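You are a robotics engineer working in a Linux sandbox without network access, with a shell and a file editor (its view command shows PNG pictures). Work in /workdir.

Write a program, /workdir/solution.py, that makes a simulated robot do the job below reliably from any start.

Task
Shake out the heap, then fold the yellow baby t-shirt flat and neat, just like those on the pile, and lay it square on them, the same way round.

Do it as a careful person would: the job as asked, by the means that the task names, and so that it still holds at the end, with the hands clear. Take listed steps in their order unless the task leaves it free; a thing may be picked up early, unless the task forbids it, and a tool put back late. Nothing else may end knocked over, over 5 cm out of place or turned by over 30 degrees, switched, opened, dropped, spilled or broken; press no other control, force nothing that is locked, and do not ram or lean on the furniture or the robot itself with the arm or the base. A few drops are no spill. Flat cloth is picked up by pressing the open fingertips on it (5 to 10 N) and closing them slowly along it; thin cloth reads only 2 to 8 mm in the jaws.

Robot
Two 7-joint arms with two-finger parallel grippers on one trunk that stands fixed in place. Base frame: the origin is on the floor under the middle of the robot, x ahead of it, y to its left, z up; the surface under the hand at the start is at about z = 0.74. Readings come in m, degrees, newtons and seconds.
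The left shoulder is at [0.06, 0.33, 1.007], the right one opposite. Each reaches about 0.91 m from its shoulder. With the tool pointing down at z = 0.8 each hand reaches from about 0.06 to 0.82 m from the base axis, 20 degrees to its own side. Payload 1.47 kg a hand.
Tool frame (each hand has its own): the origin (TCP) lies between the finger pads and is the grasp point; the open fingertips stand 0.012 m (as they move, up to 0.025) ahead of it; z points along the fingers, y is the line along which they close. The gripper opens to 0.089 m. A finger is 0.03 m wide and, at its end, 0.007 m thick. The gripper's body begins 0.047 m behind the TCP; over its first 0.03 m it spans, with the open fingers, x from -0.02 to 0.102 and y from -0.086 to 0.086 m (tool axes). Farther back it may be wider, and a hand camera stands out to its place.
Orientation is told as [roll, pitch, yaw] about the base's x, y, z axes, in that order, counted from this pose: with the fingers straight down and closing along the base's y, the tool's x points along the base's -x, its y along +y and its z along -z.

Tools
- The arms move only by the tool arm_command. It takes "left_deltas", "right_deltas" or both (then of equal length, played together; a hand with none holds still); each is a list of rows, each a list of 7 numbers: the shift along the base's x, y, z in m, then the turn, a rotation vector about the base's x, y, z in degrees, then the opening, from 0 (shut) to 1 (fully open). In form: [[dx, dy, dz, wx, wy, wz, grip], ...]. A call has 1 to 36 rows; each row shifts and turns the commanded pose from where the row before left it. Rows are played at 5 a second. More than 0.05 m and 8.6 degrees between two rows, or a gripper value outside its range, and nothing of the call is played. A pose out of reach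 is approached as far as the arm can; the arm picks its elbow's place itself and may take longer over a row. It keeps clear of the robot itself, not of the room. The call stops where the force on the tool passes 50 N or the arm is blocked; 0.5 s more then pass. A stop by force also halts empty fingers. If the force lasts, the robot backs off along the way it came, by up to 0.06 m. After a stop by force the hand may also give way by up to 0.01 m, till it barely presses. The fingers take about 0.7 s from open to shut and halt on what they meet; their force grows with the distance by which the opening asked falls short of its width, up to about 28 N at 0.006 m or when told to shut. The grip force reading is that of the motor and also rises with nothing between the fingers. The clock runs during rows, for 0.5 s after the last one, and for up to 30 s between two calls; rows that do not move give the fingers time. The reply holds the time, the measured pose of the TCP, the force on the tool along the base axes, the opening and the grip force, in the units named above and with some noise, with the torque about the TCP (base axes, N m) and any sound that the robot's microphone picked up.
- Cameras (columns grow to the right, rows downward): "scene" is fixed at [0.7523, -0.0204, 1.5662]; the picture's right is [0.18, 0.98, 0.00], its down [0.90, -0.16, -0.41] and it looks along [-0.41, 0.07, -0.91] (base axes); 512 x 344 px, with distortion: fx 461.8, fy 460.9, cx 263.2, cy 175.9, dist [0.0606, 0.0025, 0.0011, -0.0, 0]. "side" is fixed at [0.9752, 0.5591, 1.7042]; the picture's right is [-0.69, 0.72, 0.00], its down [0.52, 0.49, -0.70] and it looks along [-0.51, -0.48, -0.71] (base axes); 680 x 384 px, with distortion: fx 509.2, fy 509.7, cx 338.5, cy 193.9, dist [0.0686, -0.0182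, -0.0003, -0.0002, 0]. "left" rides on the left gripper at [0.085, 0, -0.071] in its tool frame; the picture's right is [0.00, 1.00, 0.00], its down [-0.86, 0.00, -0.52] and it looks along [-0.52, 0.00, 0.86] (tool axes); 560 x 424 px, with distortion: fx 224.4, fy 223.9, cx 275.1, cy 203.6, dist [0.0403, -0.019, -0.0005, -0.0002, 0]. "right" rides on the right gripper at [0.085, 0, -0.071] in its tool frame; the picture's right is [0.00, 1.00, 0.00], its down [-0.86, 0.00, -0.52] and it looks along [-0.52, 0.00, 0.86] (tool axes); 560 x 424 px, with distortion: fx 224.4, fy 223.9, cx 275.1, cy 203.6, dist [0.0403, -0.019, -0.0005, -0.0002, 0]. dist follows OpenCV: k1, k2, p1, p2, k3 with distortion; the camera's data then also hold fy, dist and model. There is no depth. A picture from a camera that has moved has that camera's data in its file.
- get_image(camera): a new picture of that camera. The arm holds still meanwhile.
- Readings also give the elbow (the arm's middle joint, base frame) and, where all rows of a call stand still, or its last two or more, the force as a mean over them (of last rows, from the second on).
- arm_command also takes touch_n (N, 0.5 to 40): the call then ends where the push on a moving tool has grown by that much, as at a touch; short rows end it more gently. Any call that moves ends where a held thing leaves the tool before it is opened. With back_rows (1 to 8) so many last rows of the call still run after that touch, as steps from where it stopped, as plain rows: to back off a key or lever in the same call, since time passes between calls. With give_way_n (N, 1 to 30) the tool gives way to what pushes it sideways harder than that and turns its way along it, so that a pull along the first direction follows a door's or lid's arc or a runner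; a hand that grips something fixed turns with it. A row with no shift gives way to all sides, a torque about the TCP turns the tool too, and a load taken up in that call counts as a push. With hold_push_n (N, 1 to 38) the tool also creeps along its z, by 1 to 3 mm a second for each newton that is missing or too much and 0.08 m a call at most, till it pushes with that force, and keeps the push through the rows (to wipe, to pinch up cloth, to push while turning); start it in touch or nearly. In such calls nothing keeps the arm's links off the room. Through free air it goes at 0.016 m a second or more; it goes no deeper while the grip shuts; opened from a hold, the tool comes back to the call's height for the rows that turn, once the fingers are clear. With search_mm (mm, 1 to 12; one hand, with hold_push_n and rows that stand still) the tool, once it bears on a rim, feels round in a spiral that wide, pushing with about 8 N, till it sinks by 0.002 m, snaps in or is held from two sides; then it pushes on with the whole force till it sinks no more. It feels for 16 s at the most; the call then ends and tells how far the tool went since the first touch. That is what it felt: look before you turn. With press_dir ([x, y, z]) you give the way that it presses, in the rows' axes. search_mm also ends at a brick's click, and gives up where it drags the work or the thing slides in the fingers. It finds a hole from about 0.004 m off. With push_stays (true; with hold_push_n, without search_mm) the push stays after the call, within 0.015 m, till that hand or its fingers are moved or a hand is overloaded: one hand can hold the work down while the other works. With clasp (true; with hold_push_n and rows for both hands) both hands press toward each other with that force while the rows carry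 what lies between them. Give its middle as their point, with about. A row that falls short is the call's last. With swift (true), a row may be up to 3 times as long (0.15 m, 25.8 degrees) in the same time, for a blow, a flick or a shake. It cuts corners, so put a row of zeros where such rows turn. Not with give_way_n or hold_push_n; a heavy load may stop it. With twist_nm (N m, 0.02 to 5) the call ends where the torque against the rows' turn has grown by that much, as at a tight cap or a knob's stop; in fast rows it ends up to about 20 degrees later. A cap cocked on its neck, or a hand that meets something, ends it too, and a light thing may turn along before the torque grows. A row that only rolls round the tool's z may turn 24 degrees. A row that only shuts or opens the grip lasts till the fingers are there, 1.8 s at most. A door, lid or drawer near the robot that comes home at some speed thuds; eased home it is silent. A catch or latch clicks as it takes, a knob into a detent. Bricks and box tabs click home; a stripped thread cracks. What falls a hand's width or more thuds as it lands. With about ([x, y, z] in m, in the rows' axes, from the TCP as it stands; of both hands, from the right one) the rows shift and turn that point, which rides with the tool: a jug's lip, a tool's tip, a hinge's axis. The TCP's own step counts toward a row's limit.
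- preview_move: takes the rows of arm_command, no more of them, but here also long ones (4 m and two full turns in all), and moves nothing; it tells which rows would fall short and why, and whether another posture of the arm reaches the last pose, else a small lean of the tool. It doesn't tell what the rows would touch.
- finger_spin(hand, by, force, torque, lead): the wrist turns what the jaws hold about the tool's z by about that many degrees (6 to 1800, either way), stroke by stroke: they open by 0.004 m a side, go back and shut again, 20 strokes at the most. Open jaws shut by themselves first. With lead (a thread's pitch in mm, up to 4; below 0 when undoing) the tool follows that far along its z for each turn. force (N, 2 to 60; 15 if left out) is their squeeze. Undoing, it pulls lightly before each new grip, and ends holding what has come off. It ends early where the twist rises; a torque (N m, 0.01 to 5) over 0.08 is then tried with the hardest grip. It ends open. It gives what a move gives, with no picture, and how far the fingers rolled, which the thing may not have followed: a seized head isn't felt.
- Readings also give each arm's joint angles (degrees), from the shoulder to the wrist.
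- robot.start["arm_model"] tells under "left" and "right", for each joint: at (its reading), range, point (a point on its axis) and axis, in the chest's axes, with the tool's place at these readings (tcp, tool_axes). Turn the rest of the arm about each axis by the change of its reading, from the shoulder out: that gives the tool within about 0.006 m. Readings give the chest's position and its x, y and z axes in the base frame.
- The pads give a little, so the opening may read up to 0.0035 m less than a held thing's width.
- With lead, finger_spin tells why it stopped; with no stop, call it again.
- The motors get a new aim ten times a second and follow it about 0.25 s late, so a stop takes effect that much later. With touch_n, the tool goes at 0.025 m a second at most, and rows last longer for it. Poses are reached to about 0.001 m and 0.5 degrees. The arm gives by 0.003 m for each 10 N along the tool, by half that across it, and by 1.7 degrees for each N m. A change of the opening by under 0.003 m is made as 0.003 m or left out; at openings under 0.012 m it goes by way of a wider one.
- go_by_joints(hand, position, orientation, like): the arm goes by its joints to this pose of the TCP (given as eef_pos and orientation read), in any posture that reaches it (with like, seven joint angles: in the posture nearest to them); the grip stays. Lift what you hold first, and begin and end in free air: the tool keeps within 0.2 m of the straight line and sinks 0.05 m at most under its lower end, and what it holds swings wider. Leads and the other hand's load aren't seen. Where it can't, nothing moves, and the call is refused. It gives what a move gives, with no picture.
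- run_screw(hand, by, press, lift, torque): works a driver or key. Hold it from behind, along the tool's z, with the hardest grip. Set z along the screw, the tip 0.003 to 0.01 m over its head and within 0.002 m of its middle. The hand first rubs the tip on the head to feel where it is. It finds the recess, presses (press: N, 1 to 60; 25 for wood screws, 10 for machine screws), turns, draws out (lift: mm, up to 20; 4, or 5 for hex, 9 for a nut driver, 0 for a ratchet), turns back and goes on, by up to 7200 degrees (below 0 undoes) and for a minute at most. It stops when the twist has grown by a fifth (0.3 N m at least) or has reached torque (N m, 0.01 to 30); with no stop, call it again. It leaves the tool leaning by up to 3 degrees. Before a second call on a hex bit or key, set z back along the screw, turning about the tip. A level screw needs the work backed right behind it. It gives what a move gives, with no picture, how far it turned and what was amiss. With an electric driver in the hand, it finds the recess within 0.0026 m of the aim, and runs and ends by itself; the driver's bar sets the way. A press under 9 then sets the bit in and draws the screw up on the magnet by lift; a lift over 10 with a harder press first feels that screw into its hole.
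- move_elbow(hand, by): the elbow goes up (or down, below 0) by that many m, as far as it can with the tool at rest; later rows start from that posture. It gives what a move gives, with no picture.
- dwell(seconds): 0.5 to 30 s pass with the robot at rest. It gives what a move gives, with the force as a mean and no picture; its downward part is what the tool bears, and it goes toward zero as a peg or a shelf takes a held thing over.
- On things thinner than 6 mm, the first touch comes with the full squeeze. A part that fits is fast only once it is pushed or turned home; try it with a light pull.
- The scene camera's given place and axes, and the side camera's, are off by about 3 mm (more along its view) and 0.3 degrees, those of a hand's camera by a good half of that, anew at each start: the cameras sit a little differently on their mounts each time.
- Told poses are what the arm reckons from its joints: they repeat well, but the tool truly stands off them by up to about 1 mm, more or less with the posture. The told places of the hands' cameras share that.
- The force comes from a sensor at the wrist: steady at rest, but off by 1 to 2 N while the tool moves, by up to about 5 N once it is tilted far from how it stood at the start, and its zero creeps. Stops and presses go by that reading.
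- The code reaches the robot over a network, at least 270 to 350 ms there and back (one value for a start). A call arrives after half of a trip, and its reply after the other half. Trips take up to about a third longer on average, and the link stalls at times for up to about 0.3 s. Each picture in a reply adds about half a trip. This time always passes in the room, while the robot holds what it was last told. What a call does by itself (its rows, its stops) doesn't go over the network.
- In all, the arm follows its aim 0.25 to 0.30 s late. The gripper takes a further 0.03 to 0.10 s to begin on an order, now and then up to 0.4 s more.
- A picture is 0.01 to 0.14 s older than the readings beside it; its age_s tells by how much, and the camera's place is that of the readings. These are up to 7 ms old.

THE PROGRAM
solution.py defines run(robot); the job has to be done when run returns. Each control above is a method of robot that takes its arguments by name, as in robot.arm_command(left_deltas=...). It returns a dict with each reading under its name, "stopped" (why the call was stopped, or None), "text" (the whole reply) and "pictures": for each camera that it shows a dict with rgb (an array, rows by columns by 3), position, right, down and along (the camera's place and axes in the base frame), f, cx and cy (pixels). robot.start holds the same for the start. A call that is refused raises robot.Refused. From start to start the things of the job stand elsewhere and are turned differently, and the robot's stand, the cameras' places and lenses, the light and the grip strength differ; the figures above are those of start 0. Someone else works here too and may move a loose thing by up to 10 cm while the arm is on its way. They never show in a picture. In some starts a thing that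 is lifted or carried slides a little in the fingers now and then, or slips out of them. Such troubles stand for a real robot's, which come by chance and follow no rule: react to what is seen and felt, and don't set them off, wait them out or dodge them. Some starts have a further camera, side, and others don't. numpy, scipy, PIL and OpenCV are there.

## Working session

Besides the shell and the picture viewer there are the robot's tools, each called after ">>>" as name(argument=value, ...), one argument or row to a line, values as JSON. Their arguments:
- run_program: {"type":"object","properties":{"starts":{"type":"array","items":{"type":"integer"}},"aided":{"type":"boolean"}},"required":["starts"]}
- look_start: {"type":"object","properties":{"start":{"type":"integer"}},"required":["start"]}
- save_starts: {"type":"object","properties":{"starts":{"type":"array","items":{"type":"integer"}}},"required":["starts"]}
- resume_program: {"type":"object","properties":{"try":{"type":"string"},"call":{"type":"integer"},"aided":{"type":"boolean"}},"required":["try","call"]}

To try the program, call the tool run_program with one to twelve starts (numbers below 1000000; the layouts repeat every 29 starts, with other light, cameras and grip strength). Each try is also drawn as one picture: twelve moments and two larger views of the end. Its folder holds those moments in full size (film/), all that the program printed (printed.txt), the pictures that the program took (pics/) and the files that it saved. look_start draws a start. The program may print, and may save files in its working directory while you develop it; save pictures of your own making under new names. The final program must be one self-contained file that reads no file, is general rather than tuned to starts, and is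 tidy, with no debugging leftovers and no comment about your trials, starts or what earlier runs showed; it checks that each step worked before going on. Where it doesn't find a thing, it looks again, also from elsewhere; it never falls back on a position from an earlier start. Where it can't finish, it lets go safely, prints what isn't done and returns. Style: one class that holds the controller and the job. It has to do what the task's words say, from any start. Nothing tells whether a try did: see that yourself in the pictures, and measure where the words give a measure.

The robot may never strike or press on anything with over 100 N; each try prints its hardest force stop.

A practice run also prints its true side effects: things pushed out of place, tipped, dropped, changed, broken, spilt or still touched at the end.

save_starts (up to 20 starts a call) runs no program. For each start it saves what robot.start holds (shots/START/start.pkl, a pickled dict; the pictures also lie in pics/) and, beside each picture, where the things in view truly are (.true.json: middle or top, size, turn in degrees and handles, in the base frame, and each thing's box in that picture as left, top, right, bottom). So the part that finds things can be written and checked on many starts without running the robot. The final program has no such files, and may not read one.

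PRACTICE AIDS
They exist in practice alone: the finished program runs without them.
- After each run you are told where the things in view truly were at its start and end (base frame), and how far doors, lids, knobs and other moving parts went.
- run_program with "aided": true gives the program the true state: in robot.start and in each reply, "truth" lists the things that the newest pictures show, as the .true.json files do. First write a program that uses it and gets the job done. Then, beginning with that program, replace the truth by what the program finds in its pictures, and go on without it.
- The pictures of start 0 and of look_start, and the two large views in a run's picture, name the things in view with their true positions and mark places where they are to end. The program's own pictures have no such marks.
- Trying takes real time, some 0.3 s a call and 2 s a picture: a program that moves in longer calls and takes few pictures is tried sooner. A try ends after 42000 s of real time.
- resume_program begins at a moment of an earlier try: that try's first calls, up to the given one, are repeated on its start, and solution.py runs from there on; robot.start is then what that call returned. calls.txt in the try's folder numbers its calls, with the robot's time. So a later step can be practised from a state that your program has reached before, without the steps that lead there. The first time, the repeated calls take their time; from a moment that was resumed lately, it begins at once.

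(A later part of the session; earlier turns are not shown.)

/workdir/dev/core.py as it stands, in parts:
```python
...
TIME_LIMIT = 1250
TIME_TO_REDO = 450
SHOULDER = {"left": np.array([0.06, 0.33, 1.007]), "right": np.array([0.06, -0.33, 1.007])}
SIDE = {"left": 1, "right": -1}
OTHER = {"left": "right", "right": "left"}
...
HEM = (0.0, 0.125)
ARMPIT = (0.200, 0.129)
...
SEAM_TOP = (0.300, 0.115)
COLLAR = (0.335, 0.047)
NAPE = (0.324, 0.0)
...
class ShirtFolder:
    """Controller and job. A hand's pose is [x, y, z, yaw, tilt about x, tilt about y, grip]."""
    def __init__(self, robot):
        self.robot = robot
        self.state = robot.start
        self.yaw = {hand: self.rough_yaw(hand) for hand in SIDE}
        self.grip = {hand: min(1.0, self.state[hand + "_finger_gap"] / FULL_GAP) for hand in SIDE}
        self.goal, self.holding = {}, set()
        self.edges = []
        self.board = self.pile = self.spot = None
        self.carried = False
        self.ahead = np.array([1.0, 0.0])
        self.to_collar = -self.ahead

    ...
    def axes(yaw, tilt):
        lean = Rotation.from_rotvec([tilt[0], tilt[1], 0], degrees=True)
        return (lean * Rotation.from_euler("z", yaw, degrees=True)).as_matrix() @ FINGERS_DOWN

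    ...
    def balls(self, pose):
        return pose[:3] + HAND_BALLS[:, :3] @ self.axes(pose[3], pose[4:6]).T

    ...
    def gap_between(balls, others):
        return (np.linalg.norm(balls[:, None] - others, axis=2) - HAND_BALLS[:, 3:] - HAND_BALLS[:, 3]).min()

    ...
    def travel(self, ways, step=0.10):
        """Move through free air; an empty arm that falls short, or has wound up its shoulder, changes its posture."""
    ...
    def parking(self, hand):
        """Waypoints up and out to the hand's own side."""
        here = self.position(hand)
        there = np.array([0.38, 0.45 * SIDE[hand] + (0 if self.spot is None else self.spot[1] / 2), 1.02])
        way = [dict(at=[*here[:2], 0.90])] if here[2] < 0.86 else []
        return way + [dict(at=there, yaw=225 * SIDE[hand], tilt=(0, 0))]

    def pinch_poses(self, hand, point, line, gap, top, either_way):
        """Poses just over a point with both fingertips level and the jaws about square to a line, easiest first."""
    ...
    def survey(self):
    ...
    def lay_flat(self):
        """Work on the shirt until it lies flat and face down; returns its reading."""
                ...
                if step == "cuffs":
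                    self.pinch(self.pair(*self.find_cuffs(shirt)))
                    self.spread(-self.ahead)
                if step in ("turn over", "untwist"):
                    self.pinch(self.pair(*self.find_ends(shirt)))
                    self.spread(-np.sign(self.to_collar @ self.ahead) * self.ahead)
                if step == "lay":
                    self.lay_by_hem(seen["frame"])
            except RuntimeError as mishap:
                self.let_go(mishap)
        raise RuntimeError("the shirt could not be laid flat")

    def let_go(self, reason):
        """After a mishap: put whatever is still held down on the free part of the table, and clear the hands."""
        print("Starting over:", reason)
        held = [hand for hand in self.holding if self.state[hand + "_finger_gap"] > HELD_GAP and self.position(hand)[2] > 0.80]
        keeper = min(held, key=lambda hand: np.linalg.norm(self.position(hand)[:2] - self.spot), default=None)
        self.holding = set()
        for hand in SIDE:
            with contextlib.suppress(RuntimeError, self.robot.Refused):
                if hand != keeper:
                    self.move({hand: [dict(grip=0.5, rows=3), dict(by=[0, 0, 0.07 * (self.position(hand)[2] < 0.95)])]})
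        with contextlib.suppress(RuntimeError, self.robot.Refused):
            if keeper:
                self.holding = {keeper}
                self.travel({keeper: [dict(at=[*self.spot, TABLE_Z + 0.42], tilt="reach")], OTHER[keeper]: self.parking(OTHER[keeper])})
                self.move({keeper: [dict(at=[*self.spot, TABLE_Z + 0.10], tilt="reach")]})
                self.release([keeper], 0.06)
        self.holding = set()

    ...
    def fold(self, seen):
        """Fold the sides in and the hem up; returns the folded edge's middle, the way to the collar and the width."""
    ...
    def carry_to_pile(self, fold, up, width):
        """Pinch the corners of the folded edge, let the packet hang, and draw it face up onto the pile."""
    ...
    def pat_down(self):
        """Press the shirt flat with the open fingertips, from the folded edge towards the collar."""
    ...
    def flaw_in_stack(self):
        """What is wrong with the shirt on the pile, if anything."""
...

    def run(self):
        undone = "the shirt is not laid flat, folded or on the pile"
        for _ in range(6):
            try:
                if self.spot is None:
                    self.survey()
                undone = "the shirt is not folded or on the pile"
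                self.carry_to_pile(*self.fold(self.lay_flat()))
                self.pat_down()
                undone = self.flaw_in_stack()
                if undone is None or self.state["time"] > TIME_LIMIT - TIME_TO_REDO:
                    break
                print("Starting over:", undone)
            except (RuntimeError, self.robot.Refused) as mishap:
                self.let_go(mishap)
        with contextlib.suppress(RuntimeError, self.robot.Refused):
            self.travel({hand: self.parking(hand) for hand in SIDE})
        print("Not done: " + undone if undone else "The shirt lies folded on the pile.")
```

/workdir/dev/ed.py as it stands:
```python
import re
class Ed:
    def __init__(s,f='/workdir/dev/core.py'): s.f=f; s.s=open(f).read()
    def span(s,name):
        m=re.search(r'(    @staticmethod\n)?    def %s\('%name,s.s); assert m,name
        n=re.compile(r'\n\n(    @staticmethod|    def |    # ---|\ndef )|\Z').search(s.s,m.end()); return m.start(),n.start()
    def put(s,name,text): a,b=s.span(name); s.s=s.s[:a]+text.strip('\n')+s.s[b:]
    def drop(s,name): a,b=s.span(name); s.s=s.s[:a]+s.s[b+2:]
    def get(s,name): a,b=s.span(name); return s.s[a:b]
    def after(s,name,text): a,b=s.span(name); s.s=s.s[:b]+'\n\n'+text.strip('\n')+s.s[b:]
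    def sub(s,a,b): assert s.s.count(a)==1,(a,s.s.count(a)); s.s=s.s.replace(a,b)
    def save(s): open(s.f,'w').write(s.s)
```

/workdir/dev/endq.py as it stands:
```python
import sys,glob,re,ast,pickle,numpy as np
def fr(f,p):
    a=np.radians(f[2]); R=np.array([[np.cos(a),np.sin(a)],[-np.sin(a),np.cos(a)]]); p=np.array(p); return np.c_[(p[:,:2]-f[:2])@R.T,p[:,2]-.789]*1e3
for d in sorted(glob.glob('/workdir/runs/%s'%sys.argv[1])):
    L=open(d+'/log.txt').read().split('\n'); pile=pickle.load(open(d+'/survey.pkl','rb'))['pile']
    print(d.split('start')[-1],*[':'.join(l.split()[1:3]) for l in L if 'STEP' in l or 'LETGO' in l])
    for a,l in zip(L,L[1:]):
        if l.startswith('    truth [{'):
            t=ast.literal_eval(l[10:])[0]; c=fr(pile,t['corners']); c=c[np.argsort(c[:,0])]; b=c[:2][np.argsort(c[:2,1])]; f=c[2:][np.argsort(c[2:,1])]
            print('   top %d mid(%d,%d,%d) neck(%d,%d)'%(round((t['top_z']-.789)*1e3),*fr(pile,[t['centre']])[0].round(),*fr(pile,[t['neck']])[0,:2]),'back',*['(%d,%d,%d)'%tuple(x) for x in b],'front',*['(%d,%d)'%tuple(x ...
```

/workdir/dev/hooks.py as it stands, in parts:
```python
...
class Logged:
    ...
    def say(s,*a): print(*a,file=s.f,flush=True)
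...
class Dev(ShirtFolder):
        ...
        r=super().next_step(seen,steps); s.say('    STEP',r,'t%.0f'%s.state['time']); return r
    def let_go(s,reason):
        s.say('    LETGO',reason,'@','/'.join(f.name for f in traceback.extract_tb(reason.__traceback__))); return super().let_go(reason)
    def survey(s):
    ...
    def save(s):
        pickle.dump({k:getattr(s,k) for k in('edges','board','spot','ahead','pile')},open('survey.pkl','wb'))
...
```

View /workdir/viz/a.jpg

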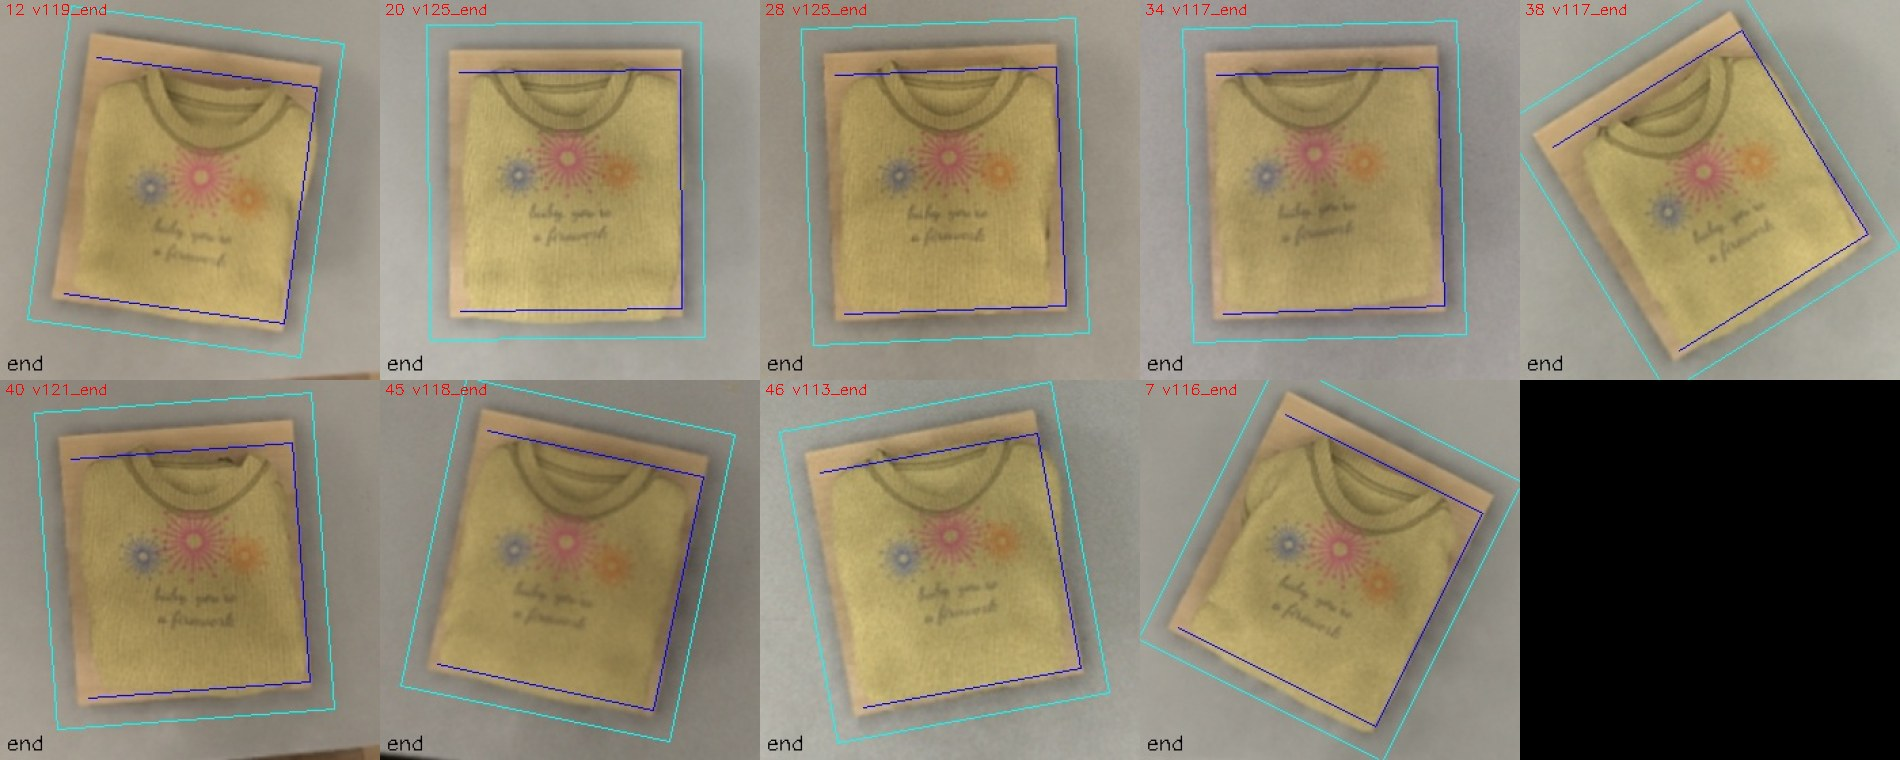

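```bash
cd /workdir/dev; python3 endq.py '026_*'; grep -h verdict ../runs/026_*/log.txt; cat ../runs/026_start7/printed.txt | cut -c1-600; cat t10.py | head -50; cat t22.py
```

```text
12 heap:t12 turn:t90 lay:t132 fold:t176
   top 38 mid(-12,-2,15) neck(77,-3) back (-85,-73,23) (-75,73,23) front (66,-78) (68,75) [[4,1],[-8,-4]] [-5,-5] 3 [6,4,1] None
   top 32 mid(-13,-3,12) neck(81,-4) back (-87,-74,16) (-78,75,20) front (69,-82) (70,72) [[5,3],[-7,-5]] [-9,-6] 0 [3,3,1] None
20 heap:t12 cuffs:t90 turn:t120 lay:t151 fold:t187
   top 42 mid(-14,-2,15) neck(90,3) back (-79,-67,24) (-79,75,27) front (79,-81) (87,70) [[3,0],[1,-5]] [5,1] -3 [2,3,0] None
   top 31 mid(-14,-1,13) neck(91,4) back (-92,-69,19) (-91,69,18) front (82,-80) (86,72) [[8,0],[0,-3]] [4,2] 1 [2,2,0] None
28 heap:t10 cuffs:t100 turn:t130 lay:t171 fold:t209
   top 41 mid(-10,2,17) neck(92,-3) back (-78,-66,24) (-78,72,25) front (71,-80) (82,73) [[-3,-5],[2,-1]] [6,0] -5 [4,4,2] None
   top 31 mid(-11,2,13) neck(92,-4) back (-88,-66,16) (-85,73,19) front (74,-81) (82,73) [[1,-4],[4,0]] [4,0] -1 [5,4,1] None
34 heap:t10 turn:t92 lay:t132 fold:t172
   top 39 mid(-6,2,16) neck(93,9) back (-76,-70,19) (-74,75,26) front (88,-76) (83,78) [[-5,-5],[2,1]] [11,10] 7 [3,2,1] None
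   top 37 mid(-7,2,13) neck(94,10) back (-80,-72,11) (-79,75,21) front (88,-76) (84,79) [[-2,-4],[3,2]] [7,12] 3 [3,1,2] None
35 heap:t12 turn:t90 heap:t119 turn:t235 lay:t271 fold:t311
37 heap:t13 cuffs:t101 turn:t131 turn:t167 turn:t204 heap:t234 turn:t351 heap:t393
38 heap:t13 cuffs:t98 lay:t133 fold:t170
   top 39 mid(-17,-3,17) neck(80,-6) back (-79,-73,31) (-83,74,26) front (65,-83) (76,65) [[5,2],[-9,-6]] [-5,-2] -3 [2,3,3] None
   top 32 mid(-17,-2,13) neck(80,-6) back (-90,-69,17) (-88,74,18) front (66,-83) (76,65) [[7,3],[-8,-6]] [-5,-2] -1 [2,3,1] None
40 heap:t10 cuffs:t95 lay:t125 fold:t164
   top 40 mid(-13,1,18) neck(83,-14) back (-78,-76,27) (-76,68,21) front (73,-66) (82,67) [[3,-3],[0,-4]] [5,-3] -6 [6,2,4] None
   top 33 mid(-14,1,14) neck(83,-13) back (-82,-77,16) (-82,68,15) front (75,-66) (81,71) [[4,-4],[0,-3]] [3,-4] -4 [6,3,3] None
45 heap:t12 turn:t105 lay:t139 fold:t177
   top 37 mid(-13,5,16) neck(82,7) back (-82,-74,22) (-84,74,25) front (79,-69) (79,75) [[3,-9],[-4,1]] [2,8] 3 [1,3,1] None
   top 31 mid(-13,5,13) neck(88,8) back (-88,-73,14) (-86,76,21) front (81,-70) (81,77) [[5,-8],[-2,2]] [1,8] 2 [1,2,1] None
46 heap:t11 turn:t94 lay:t124 fold:t158
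   top 42 mid(-7,-1,17) neck(94,-9) back (-78,-64,27) (-71,75,27) front (73,-93) (87,69) [[-2,7],[2,-2]] [9,-7] -5 [10,2,1] None
   top 32 mid(-9,0,13) neck(94,-7) back (-86,-66,17) (-78,75,20) front (74,-92) (87,70) [[2,7],[3,-1]] [5,-5] -5 [7,2,2] None
47 heap:t12 turn:t91 turn:t119 turn:t153 heap:t189 cuffs:t307 turn:t342 lay:t382
7 heap:t13 turn:t95 lay:t129 fold:t170
   top 37 mid(-15,-2,15) neck(86,1) back (-85,-74,26) (-77,74,22) front (82,-59) (92,49) [[3,-2],[-4,-3]] [0,0] 1 [1,8,1] None
   top 31 mid(-17,-2,12) neck(87,3) back (-93,-77,17) (-81,75,16) front (83,-58) (93,50) [[6,-1],[-3,-1]] [-1,2] 4 [1,10,1] None
    verdict [[4, 1], [-8, -4]] [-5, -5] 3 [6, 4, 1] None
    verdict [[5, 3], [-7, -5]] [-9, -6] 0 [3, 3, 1] None
    verdict [[3, 0], [1, -5]] [5, 1] -3 [2, 3, 0] None
    verdict [[8, 0], [0, -3]] [4, 2] 1 [2, 2, 0] None
    verdict [[-3, -5], [2, -1]] [6, 0] -5 [4, 4, 2] None
    verdict [[1, -4], [4, 0]] [4, 0] -1 [5, 4, 1] None
    verdict [[-5, -5], [2, 1]] [11, 10] 7 [3, 2, 1] None
    verdict [[-2, -4], [3, 2]] [7, 12] 3 [3, 1, 2] None
    verdict [[5, 2], [-9, -6]] [-5, -2] -3 [2, 3, 3] None
    verdict [[7, 3], [-8, -6]] [-5, -2] -1 [2, 3, 1] None
    verdict [[3, -3], [0, -4]] [5, -3] -6 [6, 2, 4] None
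    verdict [[4, -4], [0, -3]] [3, -4] -4 [6, 3, 3] None
    verdict [[3, -9], [-4, 1]] [2, 8] 3 [1, 3, 1] None
    verdict [[5, -8], [-2, 2]] [1, 8] 2 [1, 2, 1] None
    verdict [[-2, 7], [2, -2]] [9, -7] -5 [10, 2, 1] None
    verdict [[2, 7], [3, -1]] [5, -5] -5 [7, 2, 2] None
    verdict [[3, -2], [-4, -3]] [0, 0] 1 [1, 8, 1] None
    verdict [[6, -1], [-3, -1]] [-1, 2] 4 [1, 10, 1] None
The shirt lies folded on the pile.
from fake import *
import json,glob,time
def load(f):
    d=json.load(open(f[:-4]+'.json')); p={k:(np.array(v) if isinstance(v,list) else v) for k,v in d.items()}; p['rgb']=cv2.imread(f)[:,:,::-1]; return p
if __name__=='__main__':
  for run,ref in (('019_start22','009_start22'),('016_start9','009_start9')):
    j=job(ref)
    for f in sorted(glob.glob('/workdir/runs/%s/pics/*right.png'%run))[-4:]:
        p=load(f); t=time.time(); fit,fr=j.locate_board(p); print(f[-13:],round(fit,2),(fr-j.pile).round(3),round(time.time()-t,1))
    p=load(sorted(glob.glob('/workdir/runs/%s/pics/*right.png'%run))[-2]); j.look=lambda *a:p
    try: j.check_stack()
    except RuntimeError as e: print(e)
    print(j.verdict,j.pile,np.linalg.norm(np.diff(j.board,axis=0),axis=1))
# measures on recorded pictures: shoulders before the fold, and the stack at the end
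from t10 import *
import ast
def pics(d):
    L=open(d+'/log.txt').read().split('\n'); fs=[x for x in sorted(glob.glob(d+'/pics/*.png')) if '/000_' not in x]
    P=[i for i,l in enumerate(L) if '] pic ' in l]
    for f,i in zip(fs[-len(P):],P):
        k=i+1
        while k<len(L) and not L[k].startswith('['): k+=1
        yield f,'\n'.join(L[i:k])
if __name__=='__main__':
  for d in sorted(glob.glob('/workdir/runs/%s'%sys.argv[1])):
    j=job(os.path.basename(d))
    for f,t in pics(d):
        if 'read h' in t:
            p=load(f); v=j.top_view(p); sh=j.shirt_in(v); r=j.read_shirt(sh,v)
            if r['neck']<0.02:
                F=j.distance_field(sh)
                print(d[-11:],f[-9:-4],'h%.1f b%.1f n%.1f'%(r['hem']*1e3,r['body']*1e3,r['neck']*1e3),(j.sample(F,j.on_shirt(r['frame'],np.array([SEAM_TOP,SEAM_TOP,HEM,HEM])*[[1,-1],[1,1],[1,-1],[1,1]]))*1e3).round(0))
```

```bash
cd /workdir/dev; awk 'length>128{print NR": "$0}' core.py; cat fake.py; head -c 900 ../runs/026_start7/calls.txt
```

```text
348:             choices.append([(cost, pose, self.balls(pose)) for cost, pose in self.pinch_poses(hand, point, line, gap, top, either_way)])
351:             if len(balls) == 1 or min(self.gap_between(*balls) - 0.008, np.linalg.norm(balls[0][-1] - balls[1][-1]) - 0.19) > margin:
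364:                 over[hand] = [dict(at=pose[:3] - 0.07 * self.axes(0, pose[4:6])[:, 2], yaw=pose[3], tilt=pose[4:6], grip=pose[6])]
376:         self.move({hand: [dict(at=pose[:3], yaw=pose[3], tilt=pose[4:6], grip=pose[6], rows=4)] for hand, pose in poses.items()})
388:         self.move({hand: [dict(grip=gap / FULL_GAP, rows=2), dict(by=[*away, 0.02], rows=2), dict(by=[inwards, 0, 0.06], rows=2)]
398:         along = np.dstack([forwards[..., None] * way - sideways[..., None] * across, -np.sqrt(1 - forwards ** 2 - sideways ** 2)])
761:         middle = self.spot - [np.clip(0.25 * self.spot[1], 0.02, 0.05), np.clip(0.4 * self.spot[1], -0.015, self.room(self.spot)[1] - 0.19)]
774:         places += [(start, 0.345, last, 0), (start + 0.16 * way, 0.16, last, 0), (end - 0.03 * way, 0.03, last, -25), (end, 0.014, last, -25)]
838:         parts = [np.array(part) * [1, side] for part in ([SEAM_TOP, COLLAR, NAPE], [(0.17, ARMPIT[1]), HEM, (0, 0)]) for side in (1, -1)]
914:                 self.travel({keeper: [dict(at=[*self.spot, TABLE_Z + 0.42], tilt="reach")], OTHER[keeper]: self.parking(OTHER[keeper])})
# dry run of the motion code against a fake robot, to catch slips of the pen
import sys,pickle,numpy as np,os
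os.makedirs('/tmp/fake_start1',exist_ok=True); os.chdir('/tmp/fake_start1')
sys.path.insert(0,'/workdir/dev')
from core import *
class Fake:
    class Refused(Exception): pass
    def __init__(s):
        s.start=pickle.load(open('/workdir/shots/1/start.pkl','rb')); s.st={k:v for k,v in s.start.items() if k!='pictures'}; s.st['stopped']=None; s.st['text']=''; s.worst=0
    def arm_command(s,**k):
        lim=(0.15,25.8) if k.get('swift') else (0.05,8.6)
        for h in SIDE:
            for r in k.get(h+'_deltas',[]):
                assert np.linalg.norm(r[:3])<=lim[0] and np.linalg.norm(r[3:6])<=lim[1],r
                s.st[h+'_eef_pos']=np.add(s.st[h+'_eef_pos'],r[:3])
                s.st[h+'_orientation']=(Rotation.from_rotvec(r[3:6],degrees=True)*Rotation.from_euler('xyz',s.st[h+'_orientation'],degrees=True)).as_euler('xyz',degrees=True)
                s.st[h+'_finger_gap']=max(0.004,r[6]*FULL_GAP)
        if s.verbose: print(*['%s %s %s'%(h[0],np.round(s.st[h+'_eef_pos'],3),np.round(s.st[h+'_orientation'])) for h in SIDE if h+'_deltas' in k],len(k.get('left_deltas',k.get('right_deltas'))))
        return dict(s.st)
    verbose=True
def job(run):
    j=ShirtFolder(Fake()); j.__dict__.update(pickle.load(open('/workdir/runs/%s/survey.pkl'%run,'rb'))); j.choose_spot(); return j
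1 3.3 s arm_command
2 3.6 s get_image
3 6.1 s arm_command
4 6.4 s get_image
5 9.4 s arm_command
6 9.7 s get_image
7 12.7 s arm_command
8 13.0 s get_image
9 16.2 s arm_command
10 18.6 s arm_command
11 31.1 s arm_command
12 32.7 s arm_command
13 34.9 s arm_command
14 37.5 s arm_command
15 42.3 s arm_command
16 44.4 s arm_command
17 44.6 s get_image
18 46.1 s arm_command
19 47.7 s arm_command
20 51.3 s arm_command
21 54.5 s arm_command
22 57.0 s arm_command
23 59.7 s arm_command
24 63.7 s arm_command
25 65.9 s arm_command
26 66.2 s get_image
27 68.4 s arm_command
28 70.8 s arm_command
29 74.7 s arm_command
30 77.5 s arm_command
31 80.6 s arm_command
32 81.6 s arm_command
33 84.6 s arm_command
34 89.2 s arm_command
35 91.9 s arm_command
36 94.7 s arm_command
37 95.0 s get_image
38 98.9 s arm_command
39 100.5 s arm_command
40 108.9 s arm_command
41 112.3 s arm_command
42 114.5 s arm_command
4
```

```bash
cd /workdir/dev; python3 t21.py 11,20,23 v > /tmp/before.txt; cat > /tmp/e.py <<'E'
import sys; sys.path.insert(0,'/workdir/dev')
from ed import Ed
e=Ed()
e.sub('''            choices.append([(cost, pose, self.balls(pose)) for cost, pose in self.pinch_poses(hand, point, line, gap, top, either_way)])
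''','''            options = self.pinch_poses(hand, point, line, gap, top, either_way)
            choices.append([(cost, pose, self.balls(pose)) for cost, pose in options])
''')
e.sub('''            if len(balls) == 1 or min(self.gap_between(*balls) - 0.008, np.linalg.norm(balls[0][-1] - balls[1][-1]) - 0.19) > margin:
''','''            between_wrists = np.linalg.norm(balls[0][-1] - balls[-1][-1])
            if len(balls) == 1 or min(self.gap_between(*balls) - 0.008, between_wrists - 0.19) > margin:
''')
e.sub('''                over[hand] = [dict(at=pose[:3] - 0.07 * self.axes(0, pose[4:6])[:, 2], yaw=pose[3], tilt=pose[4:6], grip=pose[6])]
''','''                backed_off = pose[:3] - 0.07 * self.axes(0, pose[4:6])[:, 2]
                over[hand] = [dict(at=backed_off, yaw=pose[3], tilt=pose[4:6], grip=pose[6])]
''')
e.sub('''grip=pose[6], rows=4)] for hand, pose in poses.items()})''','''grip=pose[6], rows=4)]
                   for hand, pose in poses.items()})''')
e.sub('''dict(by=[*away, 0.02], rows=2), dict(by=[inwards, 0, 0.06], rows=2)]
                   for hand in hands})''','''dict(by=[*away, 0.02], rows=2),
                          dict(by=[inwards, 0, 0.06], rows=2)] for hand in hands})''')
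e.sub('''sideways[..., None] * across, -np.sqrt''','''sideways[..., None] * across,
                           -np.sqrt''')
e.sub('''0.02, 0.05), np.clip(0.4''','''0.02, 0.05),
                              np.clip(0.4''')
e.sub('''0.16, last, 0), (end - 0.03''','''0.16, last, 0),
                   (end - 0.03''')
e.sub('''        parts = [np.array(part) * [1, side] for part in ([SEAM_TOP, COLLAR, NAPE], [(0.17, ARMPIT[1]), HEM, (0, 0)]) for side in (1, -1)]
''','''        shoulder, flank = np.array([SEAM_TOP, COLLAR, NAPE]), np.array([(0.17, ARMPIT[1]), HEM, (0, 0)])
        parts = [part * [1, side] for part in (shoulder, flank) for side in (1, -1)]
''')
e.sub('''tilt="reach")], OTHER[keeper]''','''tilt="reach")],
                             OTHER[keeper]''')
e.s=e.s.replace('contextlib.suppress(RuntimeError, self.robot.Refused)','contextlib.suppress(*self.mishaps)')
e.sub('except RuntimeError as mishap','except self.mishaps as mishap')
e.sub('''        self.state = robot.start
''','''        self.mishaps = (RuntimeError, ValueError, robot.Refused)
        self.state = robot.start
''')
e.put('run','''
    def run(self):
        """Do the job; after a mishap or a flawed result, do it again while there is time."""
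        for _ in range(6):
            try:
                if self.spot is None:
                    self.survey()
                self.carry_to_pile(*self.fold(self.lay_flat()))
                self.pat_down()
                flaw = self.flaw_in_stack()
            except self.mishaps as mishap:
                self.let_go()
                flaw = f"the shirt is not folded and stacked, as {mishap}"
            if flaw is None or self.state["time"] > TIME_LIMIT - TIME_TO_REDO:
                break
            print("Starting over:", flaw)
        with contextlib.suppress(*self.mishaps):
            self.travel({hand: self.parking(hand) for hand in SIDE})
        print("The shirt lies folded on the pile." if flaw is None else f"Not done: {flaw}.")


def run(robot):
    ShirtFolder(robot).run()
''')
e.sub('''                self.let_go(mishap)
''','''                self.let_go()
                print("Trying again:", mishap)
''')
e.sub('def let_go(self, reason):','def let_go(self):')
e.sub('''        print("Starting over:", reason)
''','')
e.sub('TIME_TO_REDO = 450','TIME_TO_REDO = 400')
e.s=e.s.rstrip('\n')+'\n'
e.save()
h=Ed('/workdir/dev/hooks.py')
h.sub("""    def let_go(s,reason):
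        s.say(""","""    def let_go(s):
        import sys; reason=sys.exc_info()[1]; s.say(""")
h.sub("super().let_go(reason)","super().let_go()"); h.save()
E
python3 /tmp/e.py; python3 t21.py 11,20,23 v > /tmp/after.txt; cmp /tmp/before.txt /tmp/after.txt && echo same; python3 t25.py '026_*'; python3 -m pyflakes core.py; tail -50 core.py; cp core.py core_027.py; cp core.py ../solution.py
```

```text
same
27
            self.move({"right": [dict(by=[0, 0, -0.06])]}, touch_n=4.0)
            self.move({"right": [above]})

    def flaw_in_stack(self):
        """What is wrong with the shirt on the pile, if anything."""
        picture = self.look("right", self.pile[:2], 0.42)
        self.follow_pile(picture)
        view = self.top_view(picture, PILE_Z + 0.015)
        on_board = self.room(GRID)[1] < 0
        stack = max(self.blobs(view["cloth"], 0.01), key=lambda blob: (blob & on_board).sum(), default=None)
        flowers = None if stack is None else self.find_print(view, stack)
        if flowers is None:
            return "the shirt's front does not show on the pile"
        points, pink = self.in_frame(self.pile, GRID[stack]), self.in_frame(self.pile, flowers[0])
        beyond = abs(np.percentile(points, [0.3, 99.7], axis=0)) - PACKET / 2
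        askew = (self.angle(flowers[1]) - self.pile[2] - FLOWER_SLOPE + 180) % 360 - 180
        if beyond.mean() < -0.007:
            return "the shirt does not cover the pile"
        if abs(beyond).max() > 0.018 or abs(pink - FLOWER).max() > 0.02 or abs(askew) > 11:
            return "the shirt does not lie square on the pile"
        right, left = self.side_edges(points, -0.06, 0.061)
        back, _ = self.side_edges(points[:, ::-1], -0.05, 0.051)
        if max(edge.max() - np.median(edge) for edge in (-right, left, -back)) > 0.011:
            return "a part of the folded shirt sticks out"
        return None

    # --------------------------------------------------------------------- job

    def run(self):
        """Do the job; after a mishap or a flawed result, do it again while there is time."""
        for _ in range(6):
            try:
                if self.spot is None:
                    self.survey()
                self.carry_to_pile(*self.fold(self.lay_flat()))
                self.pat_down()
                flaw = self.flaw_in_stack()
            except self.mishaps as mishap:
                self.let_go()
                flaw = f"the shirt is not folded and stacked, as {mishap}"
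            if flaw is None or self.state["time"] > TIME_LIMIT - TIME_TO_REDO:
                break
            print("Starting over:", flaw)
        with contextlib.suppress(*self.mishaps):
            self.travel({hand: self.parking(hand) for hand in SIDE})
        print("The shirt lies folded on the pile." if flaw is None else f"Not done: {flaw}.")


def run(robot):
    ShirtFolder(robot).run()
python3.13: No module named pyflakes
```

>>> run_program(
  starts=[116,117,118,119,120,126,129,130,131,135,137,141],
)

```text
start 116: the program ran to its end; ended at 366 s after 129 calls; force stops 0; side effects: none; picture: runs/027_start116/film.png
truly, at the start (base frame, m): yellow baby t-shirt middle [0.56, 0.079, 0.771], its own corners (two of the hem, then the upper outer ends) [[0.609, 0.112, 0.742], [0.566, 0.102, 0.742], [0.474, 0.12, 0.744], [0.593, -0.021, 0.741]], the middle of its top edge [0.482, 0.028, 0.75], 25% lying open; folded baby t-shirt middle [0.553, -0.278, 0.779], turned -87.0 degrees; folded baby t-shirt middle [0.561, -0.276, 0.759], turned -89.0 degrees; display board middle [0.559, -0.273, 0.744], turned -88.0 degrees
truly, at the end (base frame, m): yellow baby t-shirt middle [0.538, -0.278, 0.802], its own corners (two of the hem, then the upper outer ends) [[0.598, -0.23, 0.791], [0.587, -0.298, 0.797], [0.548, -0.309, 0.8], [0.542, -0.236, 0.801]], the middle of its top edge [0.641, -0.29, 0.79], 30% lying open; folded baby t-shirt middle [0.553, -0.278, 0.779], turned -87.0 degrees; folded baby t-shirt middle [0.561, -0.276, 0.759], turned -89.0 degrees; display board middle [0.559, -0.273, 0.744], turned -88.0 degrees
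The shirt lies folded on the pile.

start 117: the program ran to its end; ended at 309 s after 113 calls; force stops 0; side effects: none; picture: runs/027_start117/film.png
truly, at the start (base frame, m): yellow baby t-shirt middle [0.432, 0.086, 0.762], its own corners (two of the hem, then the upper outer ends) [[0.406, 0.038, 0.742], [0.374, 0.097, 0.742], [0.401, 0.133, 0.741], [0.501, 0.01, 0.741]], the middle of its top edge [0.423, 0.115, 0.77], 28% lying open; folded baby t-shirt middle [0.419, -0.295, 0.779], turned -72.0 degrees; folded baby t-shirt middle [0.426, -0.283, 0.759], turned -74.0 degrees; display board middle [0.423, -0.289, 0.744], turned -73.0 degrees
truly, at the end (base frame, m): yellow baby t-shirt middle [0.409, -0.292, 0.802], its own corners (two of the hem, then the upper outer ends) [[0.449, -0.242, 0.793], [0.461, -0.315, 0.791], [0.45, -0.319, 0.799], [0.401, -0.256, 0.799]], the middle of its top edge [0.505, -0.255, 0.784], 32% lying open; folded baby t-shirt middle [0.419, -0.295, 0.779], turned -72.0 degrees; folded baby t-shirt middle [0.426, -0.283, 0.759], turned -74.0 degrees; display board middle [0.423, -0.289, 0.744], turned -73.0 degrees
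The shirt lies folded on the pile.

start 118: the program ran to its end; ended at 310 s after 115 calls; force stops 0; side effects: none; picture: runs/027_start118/film.png
truly, at the start (base frame, m): yellow baby t-shirt middle [0.556, 0.06, 0.762], its own corners (two of the hem, then the upper outer ends) [[0.587, 0.105, 0.742], [0.612, 0.042, 0.742], [0.58, 0.01, 0.741], [0.497, 0.145, 0.741]], the middle of its top edge [0.56, 0.031, 0.77], 28% lying open; folded baby t-shirt middle [0.459, -0.311, 0.779], turned -121.0 degrees; folded baby t-shirt middle [0.466, -0.315, 0.759], turned -123.0 degrees; display board middle [0.466, -0.309, 0.744], turned -122.0 degrees
truly, at the end (base frame, m): yellow baby t-shirt middle [0.448, -0.308, 0.802], its own corners (two of the hem, then the upper outer ends) [[0.537, -0.303, 0.796], [0.474, -0.385, 0.801], [0.413, -0.343, 0.798], [0.488, -0.269, 0.799]], the middle of its top edge [0.516, -0.371, 0.791], 31% lying open; folded baby t-shirt middle [0.459, -0.311, 0.779], turned -121.0 degrees; folded baby t-shirt middle [0.466, -0.314, 0.759], turned -123.0 degrees; display board middle [0.466, -0.309, 0.744], turned -122.0 degrees
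The shirt lies folded on the pile.

start 119: the program ran to its end; ended at 348 s after 128 calls; force stops 0; side effects: none; picture: runs/027_start119/film.png
truly, at the start (base frame, m): yellow baby t-shirt middle [0.456, 0.084, 0.771], its own corners (two of the hem, then the upper outer ends) [[0.506, 0.116, 0.742], [0.462, 0.107, 0.742], [0.371, 0.125, 0.744], [0.489, -0.017, 0.741]], the middle of its top edge [0.378, 0.033, 0.75], 25% lying open; folded baby t-shirt middle [0.465, -0.294, 0.779], turned -64.0 degrees; folded baby t-shirt middle [0.471, -0.281, 0.759], turned -67.0 degrees; display board middle [0.468, -0.287, 0.744], turned -65.0 degrees
truly, at the end (base frame, m): yellow baby t-shirt middle [0.448, -0.293, 0.802], its own corners (two of the hem, then the upper outer ends) [[0.488, -0.226, 0.796], [0.517, -0.313, 0.792], [0.482, -0.327, 0.802], [0.434, -0.256, 0.798]], the middle of its top edge [0.535, -0.253, 0.792], 30% lying open; folded baby t-shirt middle [0.465, -0.294, 0.779], turned -64.0 degrees; folded baby t-shirt middle [0.471, -0.281, 0.759], turned -67.0 degrees; display board middle [0.468, -0.287, 0.744], turned -65.0 degrees
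The shirt lies folded on the pile.

start 120: the program ran to its end; ended at 294 s after 116 calls; force stops 0; side effects: none; picture: runs/027_start120/film.png
truly, at the start (base frame, m): yellow baby t-shirt middle [0.447, 0.057, 0.762], its own corners (two of the hem, then the upper outer ends) [[0.469, 0.106, 0.742], [0.505, 0.05, 0.742], [0.48, 0.012, 0.741], [0.373, 0.129, 0.741]], the middle of its top edge [0.457, 0.029, 0.77], 28% lying open; folded baby t-shirt middle [0.48, -0.338, 0.779], turned -60.0 degrees; folded baby t-shirt middle [0.484, -0.325, 0.759], turned -62.0 degrees; display board middle [0.482, -0.331, 0.744], turned -61.0 degrees
truly, at the end (base frame, m): yellow baby t-shirt middle [0.464, -0.344, 0.803], its own corners (two of the hem, then the upper outer ends) [[0.484, -0.277, 0.791], [0.526, -0.338, 0.795], [0.487, -0.373, 0.802], [0.469, -0.295, 0.801]], the middle of its top edge [0.549, -0.297, 0.792], 30% lying open; folded baby t-shirt middle [0.48, -0.338, 0.779], turned -60.0 degrees; folded baby t-shirt middle [0.484, -0.325, 0.759], turned -62.0 degrees; display board middle [0.482, -0.331, 0.744], turned -61.0 degrees
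The shirt lies folded on the pile.

start 126: the program ran to its end; ended at 275 s after 101 calls; force stops 0; side effects: none; picture: runs/027_start126/film.png
truly, at the start (base frame, m): yellow baby t-shirt middle [0.568, 0.048, 0.762], its own corners (two of the hem, then the upper outer ends) [[0.591, 0.097, 0.742], [0.626, 0.04, 0.742], [0.601, 0.002, 0.741], [0.495, 0.12, 0.741]], the middle of its top edge [0.578, 0.019, 0.77], 28% lying open; folded baby t-shirt middle [0.609, -0.361, 0.779], turned -107.0 degrees; folded baby t-shirt middle [0.617, -0.365, 0.759], turned -109.0 degrees; display board middle [0.615, -0.358, 0.744], turned -108.0 degrees
truly, at the end (base frame, m): yellow baby t-shirt middle [0.609, -0.348, 0.802], its own corners (two of the hem, then the upper outer ends) [[0.686, -0.309, 0.795], [0.644, -0.41, 0.795], [0.616, -0.384, 0.807], [0.645, -0.285, 0.803]], the middle of its top edge [0.703, -0.373, 0.785], 31% lying open; folded baby t-shirt middle [0.609, -0.361, 0.779], turned -107.0 degrees; folded baby t-shirt middle [0.617, -0.365, 0.759], turned -109.0 degrees; display board middle [0.615, -0.358, 0.744], turned -108.0 degrees
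The shirt lies folded on the pile.

start 129: the program ran to its end; ended at 315 s after 111 calls; force stops 0; side effects: none; picture: runs/027_start129/film.png
truly, at the start (base frame, m): yellow baby t-shirt middle [0.587, 0.014, 0.762], its own corners (two of the hem, then the upper outer ends) [[0.559, -0.032, 0.742], [0.531, 0.028, 0.742], [0.56, 0.063, 0.741], [0.651, -0.066, 0.741]], the middle of its top edge [0.581, 0.043, 0.77], 28% lying open; folded baby t-shirt middle [0.535, -0.335, 0.779], turned -83.0 degrees; folded baby t-shirt middle [0.545, -0.326, 0.759], turned -86.0 degrees; display board middle [0.54, -0.33, 0.744], turned -84.0 degrees
truly, at the end (base frame, m): yellow baby t-shirt middle [0.526, -0.329, 0.802], its own corners (two of the hem, then the upper outer ends) [[0.577, -0.286, 0.791], [0.578, -0.352, 0.798], [0.549, -0.376, 0.803], [0.525, -0.316, 0.802]], the middle of its top edge [0.626, -0.321, 0.789], 31% lying open; folded baby t-shirt middle [0.535, -0.335, 0.779], turned -83.0 degrees; folded baby t-shirt middle [0.545, -0.326, 0.759], turned -86.0 degrees; display board middle [0.54, -0.33, 0.744], turned -84.0 degrees
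The shirt lies folded on the pile.

start 130: the program ran to its end; ended at 337 s after 116 calls; force stops 0; side effects: none; picture: runs/027_start130/film.png
truly, at the start (base frame, m): yellow baby t-shirt middle [0.556, 0.092, 0.762], its own corners (two of the hem, then the upper outer ends) [[0.534, 0.042, 0.742], [0.498, 0.098, 0.742], [0.522, 0.136, 0.741], [0.631, 0.021, 0.741]], the middle of its top edge [0.545, 0.12, 0.77], 28% lying open; folded baby t-shirt middle [0.545, -0.331, 0.779], turned -80.0 degrees; folded baby t-shirt middle [0.553, -0.324, 0.759], turned -83.0 degrees; display board middle [0.549, -0.325, 0.744], turned -81.0 degrees
truly, at the end (base frame, m): yellow baby t-shirt middle [0.535, -0.328, 0.803], its own corners (two of the hem, then the upper outer ends) [[0.583, -0.271, 0.795], [0.616, -0.367, 0.795], [0.564, -0.353, 0.802], [0.539, -0.277, 0.803]], the middle of its top edge [0.625, -0.315, 0.791], 30% lying open; folded baby t-shirt middle [0.545, -0.331, 0.779], turned -80.0 degrees; folded baby t-shirt middle [0.553, -0.324, 0.759], turned -83.0 degrees; display board middle [0.549, -0.325, 0.744], turned -81.0 degrees
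The shirt lies folded on the pile.

start 131: the program ran to its end; ended at 311 s after 116 calls; force stops 0; side effects: none; picture: runs/027_start131/film.png
truly, at the start (base frame, m): yellow baby t-shirt middle [0.563, 0.093, 0.762], its own corners (two of the hem, then the upper outer ends) [[0.541, 0.043, 0.742], [0.505, 0.1, 0.742], [0.53, 0.137, 0.741], [0.637, 0.021, 0.741]], the middle of its top edge [0.553, 0.121, 0.77], 28% lying open; folded baby t-shirt middle [0.551, -0.276, 0.779], turned -99.0 degrees; folded baby t-shirt middle [0.56, -0.282, 0.759], turned -101.0 degrees; display board middle [0.557, -0.272, 0.744], turned -100.0 degrees
truly, at the end (base frame, m): yellow baby t-shirt middle [0.54, -0.275, 0.802], its own corners (two of the hem, then the upper outer ends) [[0.611, -0.245, 0.796], [0.594, -0.329, 0.792], [0.54, -0.313, 0.802], [0.551, -0.238, 0.798]], the middle of its top edge [0.628, -0.307, 0.793], 30% lying open; folded baby t-shirt middle [0.551, -0.276, 0.779], turned -99.0 degrees; folded baby t-shirt middle [0.56, -0.282, 0.759], turned -101.0 degrees; display board middle [0.557, -0.272, 0.744], turned -100.0 degrees
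The shirt lies folded on the pile.

start 135: the program ran to its end; ended at 304 s after 116 calls; force stops 0; side effects: none; picture: runs/027_start135/film.png
truly, at the start (base frame, m): yellow baby t-shirt middle [0.566, 0.098, 0.762], its own corners (two of the hem, then the upper outer ends) [[0.543, 0.049, 0.742], [0.508, 0.106, 0.742], [0.533, 0.144, 0.741], [0.639, 0.026, 0.741]], the middle of its top edge [0.556, 0.127, 0.77], 28% lying open; folded baby t-shirt middle [0.558, -0.238, 0.779], turned -82.0 degrees; folded baby t-shirt middle [0.566, -0.232, 0.759], turned -85.0 degrees; display board middle [0.562, -0.232, 0.744], turned -83.0 degrees
truly, at the end (base frame, m): yellow baby t-shirt middle [0.546, -0.231, 0.802], its own corners (two of the hem, then the upper outer ends) [[0.593, -0.187, 0.791], [0.608, -0.285, 0.796], [0.579, -0.237, 0.795], [0.547, -0.156, 0.795]], the middle of its top edge [0.646, -0.223, 0.791], 32% lying open; folded baby t-shirt middle [0.558, -0.238, 0.779], turned -82.0 degrees; folded baby t-shirt middle [0.566, -0.232, 0.759], turned -85.0 degrees; display board middle [0.562, -0.232, 0.744], turned -83.0 degrees
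The shirt lies folded on the pile.

start 137: the program ran to its end; ended at 362 s after 131 calls; force stops 0; side effects: none; picture: runs/027_start137/film.png
truly, at the start (base frame, m): yellow baby t-shirt middle [0.545, 0.001, 0.771], its own corners (two of the hem, then the upper outer ends) [[0.594, 0.034, 0.742], [0.551, 0.024, 0.742], [0.459, 0.04, 0.744], [0.58, -0.099, 0.741]], the middle of its top edge [0.469, -0.052, 0.75], 25% lying open; folded baby t-shirt middle [0.531, -0.412, 0.779], turned -86.0 degrees; folded baby t-shirt middle [0.539, -0.411, 0.759], turned -89.0 degrees; display board middle [0.536, -0.407, 0.744], turned -87.0 degrees
truly, at the end (base frame, m): yellow baby t-shirt middle [0.521, -0.408, 0.802], its own corners (two of the hem, then the upper outer ends) [[0.574, -0.375, 0.794], [0.572, -0.454, 0.791], [0.538, -0.433, 0.797], [0.515, -0.37, 0.798]], the middle of its top edge [0.625, -0.399, 0.786], 33% lying open; folded baby t-shirt middle [0.531, -0.412, 0.779], turned -86.0 degrees; folded baby t-shirt middle [0.539, -0.411, 0.759], turned -89.0 degrees; display board middle [0.536, -0.407, 0.744], turned -87.0 degrees
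The shirt lies folded on the pile.

start 141: the program ran to its end; ended at 257 s after 102 calls; force stops 0; side effects: none; picture: runs/027_start141/film.png
truly, at the start (base frame, m): yellow baby t-shirt middle [0.549, 0.046, 0.762], its own corners (two of the hem, then the upper outer ends) [[0.574, 0.095, 0.742], [0.607, 0.037, 0.742], [0.581, 0.0, 0.741], [0.479, 0.121, 0.741]], the middle of its top edge [0.558, 0.018, 0.77], 28% lying open; folded baby t-shirt middle [0.518, -0.319, 0.779], turned -54.0 degrees; folded baby t-shirt middle [0.521, -0.311, 0.759], turned -57.0 degrees; display board middle [0.519, -0.312, 0.744], turned -55.0 degrees
truly, at the end (base frame, m): yellow baby t-shirt middle [0.503, -0.332, 0.803], its own corners (two of the hem, then the upper outer ends) [[0.531, -0.282, 0.793], [0.592, -0.337, 0.792], [0.525, -0.301, 0.813], [0.464, -0.307, 0.8]], the middle of its top edge [0.592, -0.283, 0.793], 29% lying open; folded baby t-shirt middle [0.518, -0.319, 0.779], turned -54.0 degrees; folded baby t-shirt middle [0.521, -0.311, 0.759], turned -57.0 degrees; display board middle [0.519, -0.312, 0.744], turned -55.0 degrees
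The shirt lies folded on the pile.
```

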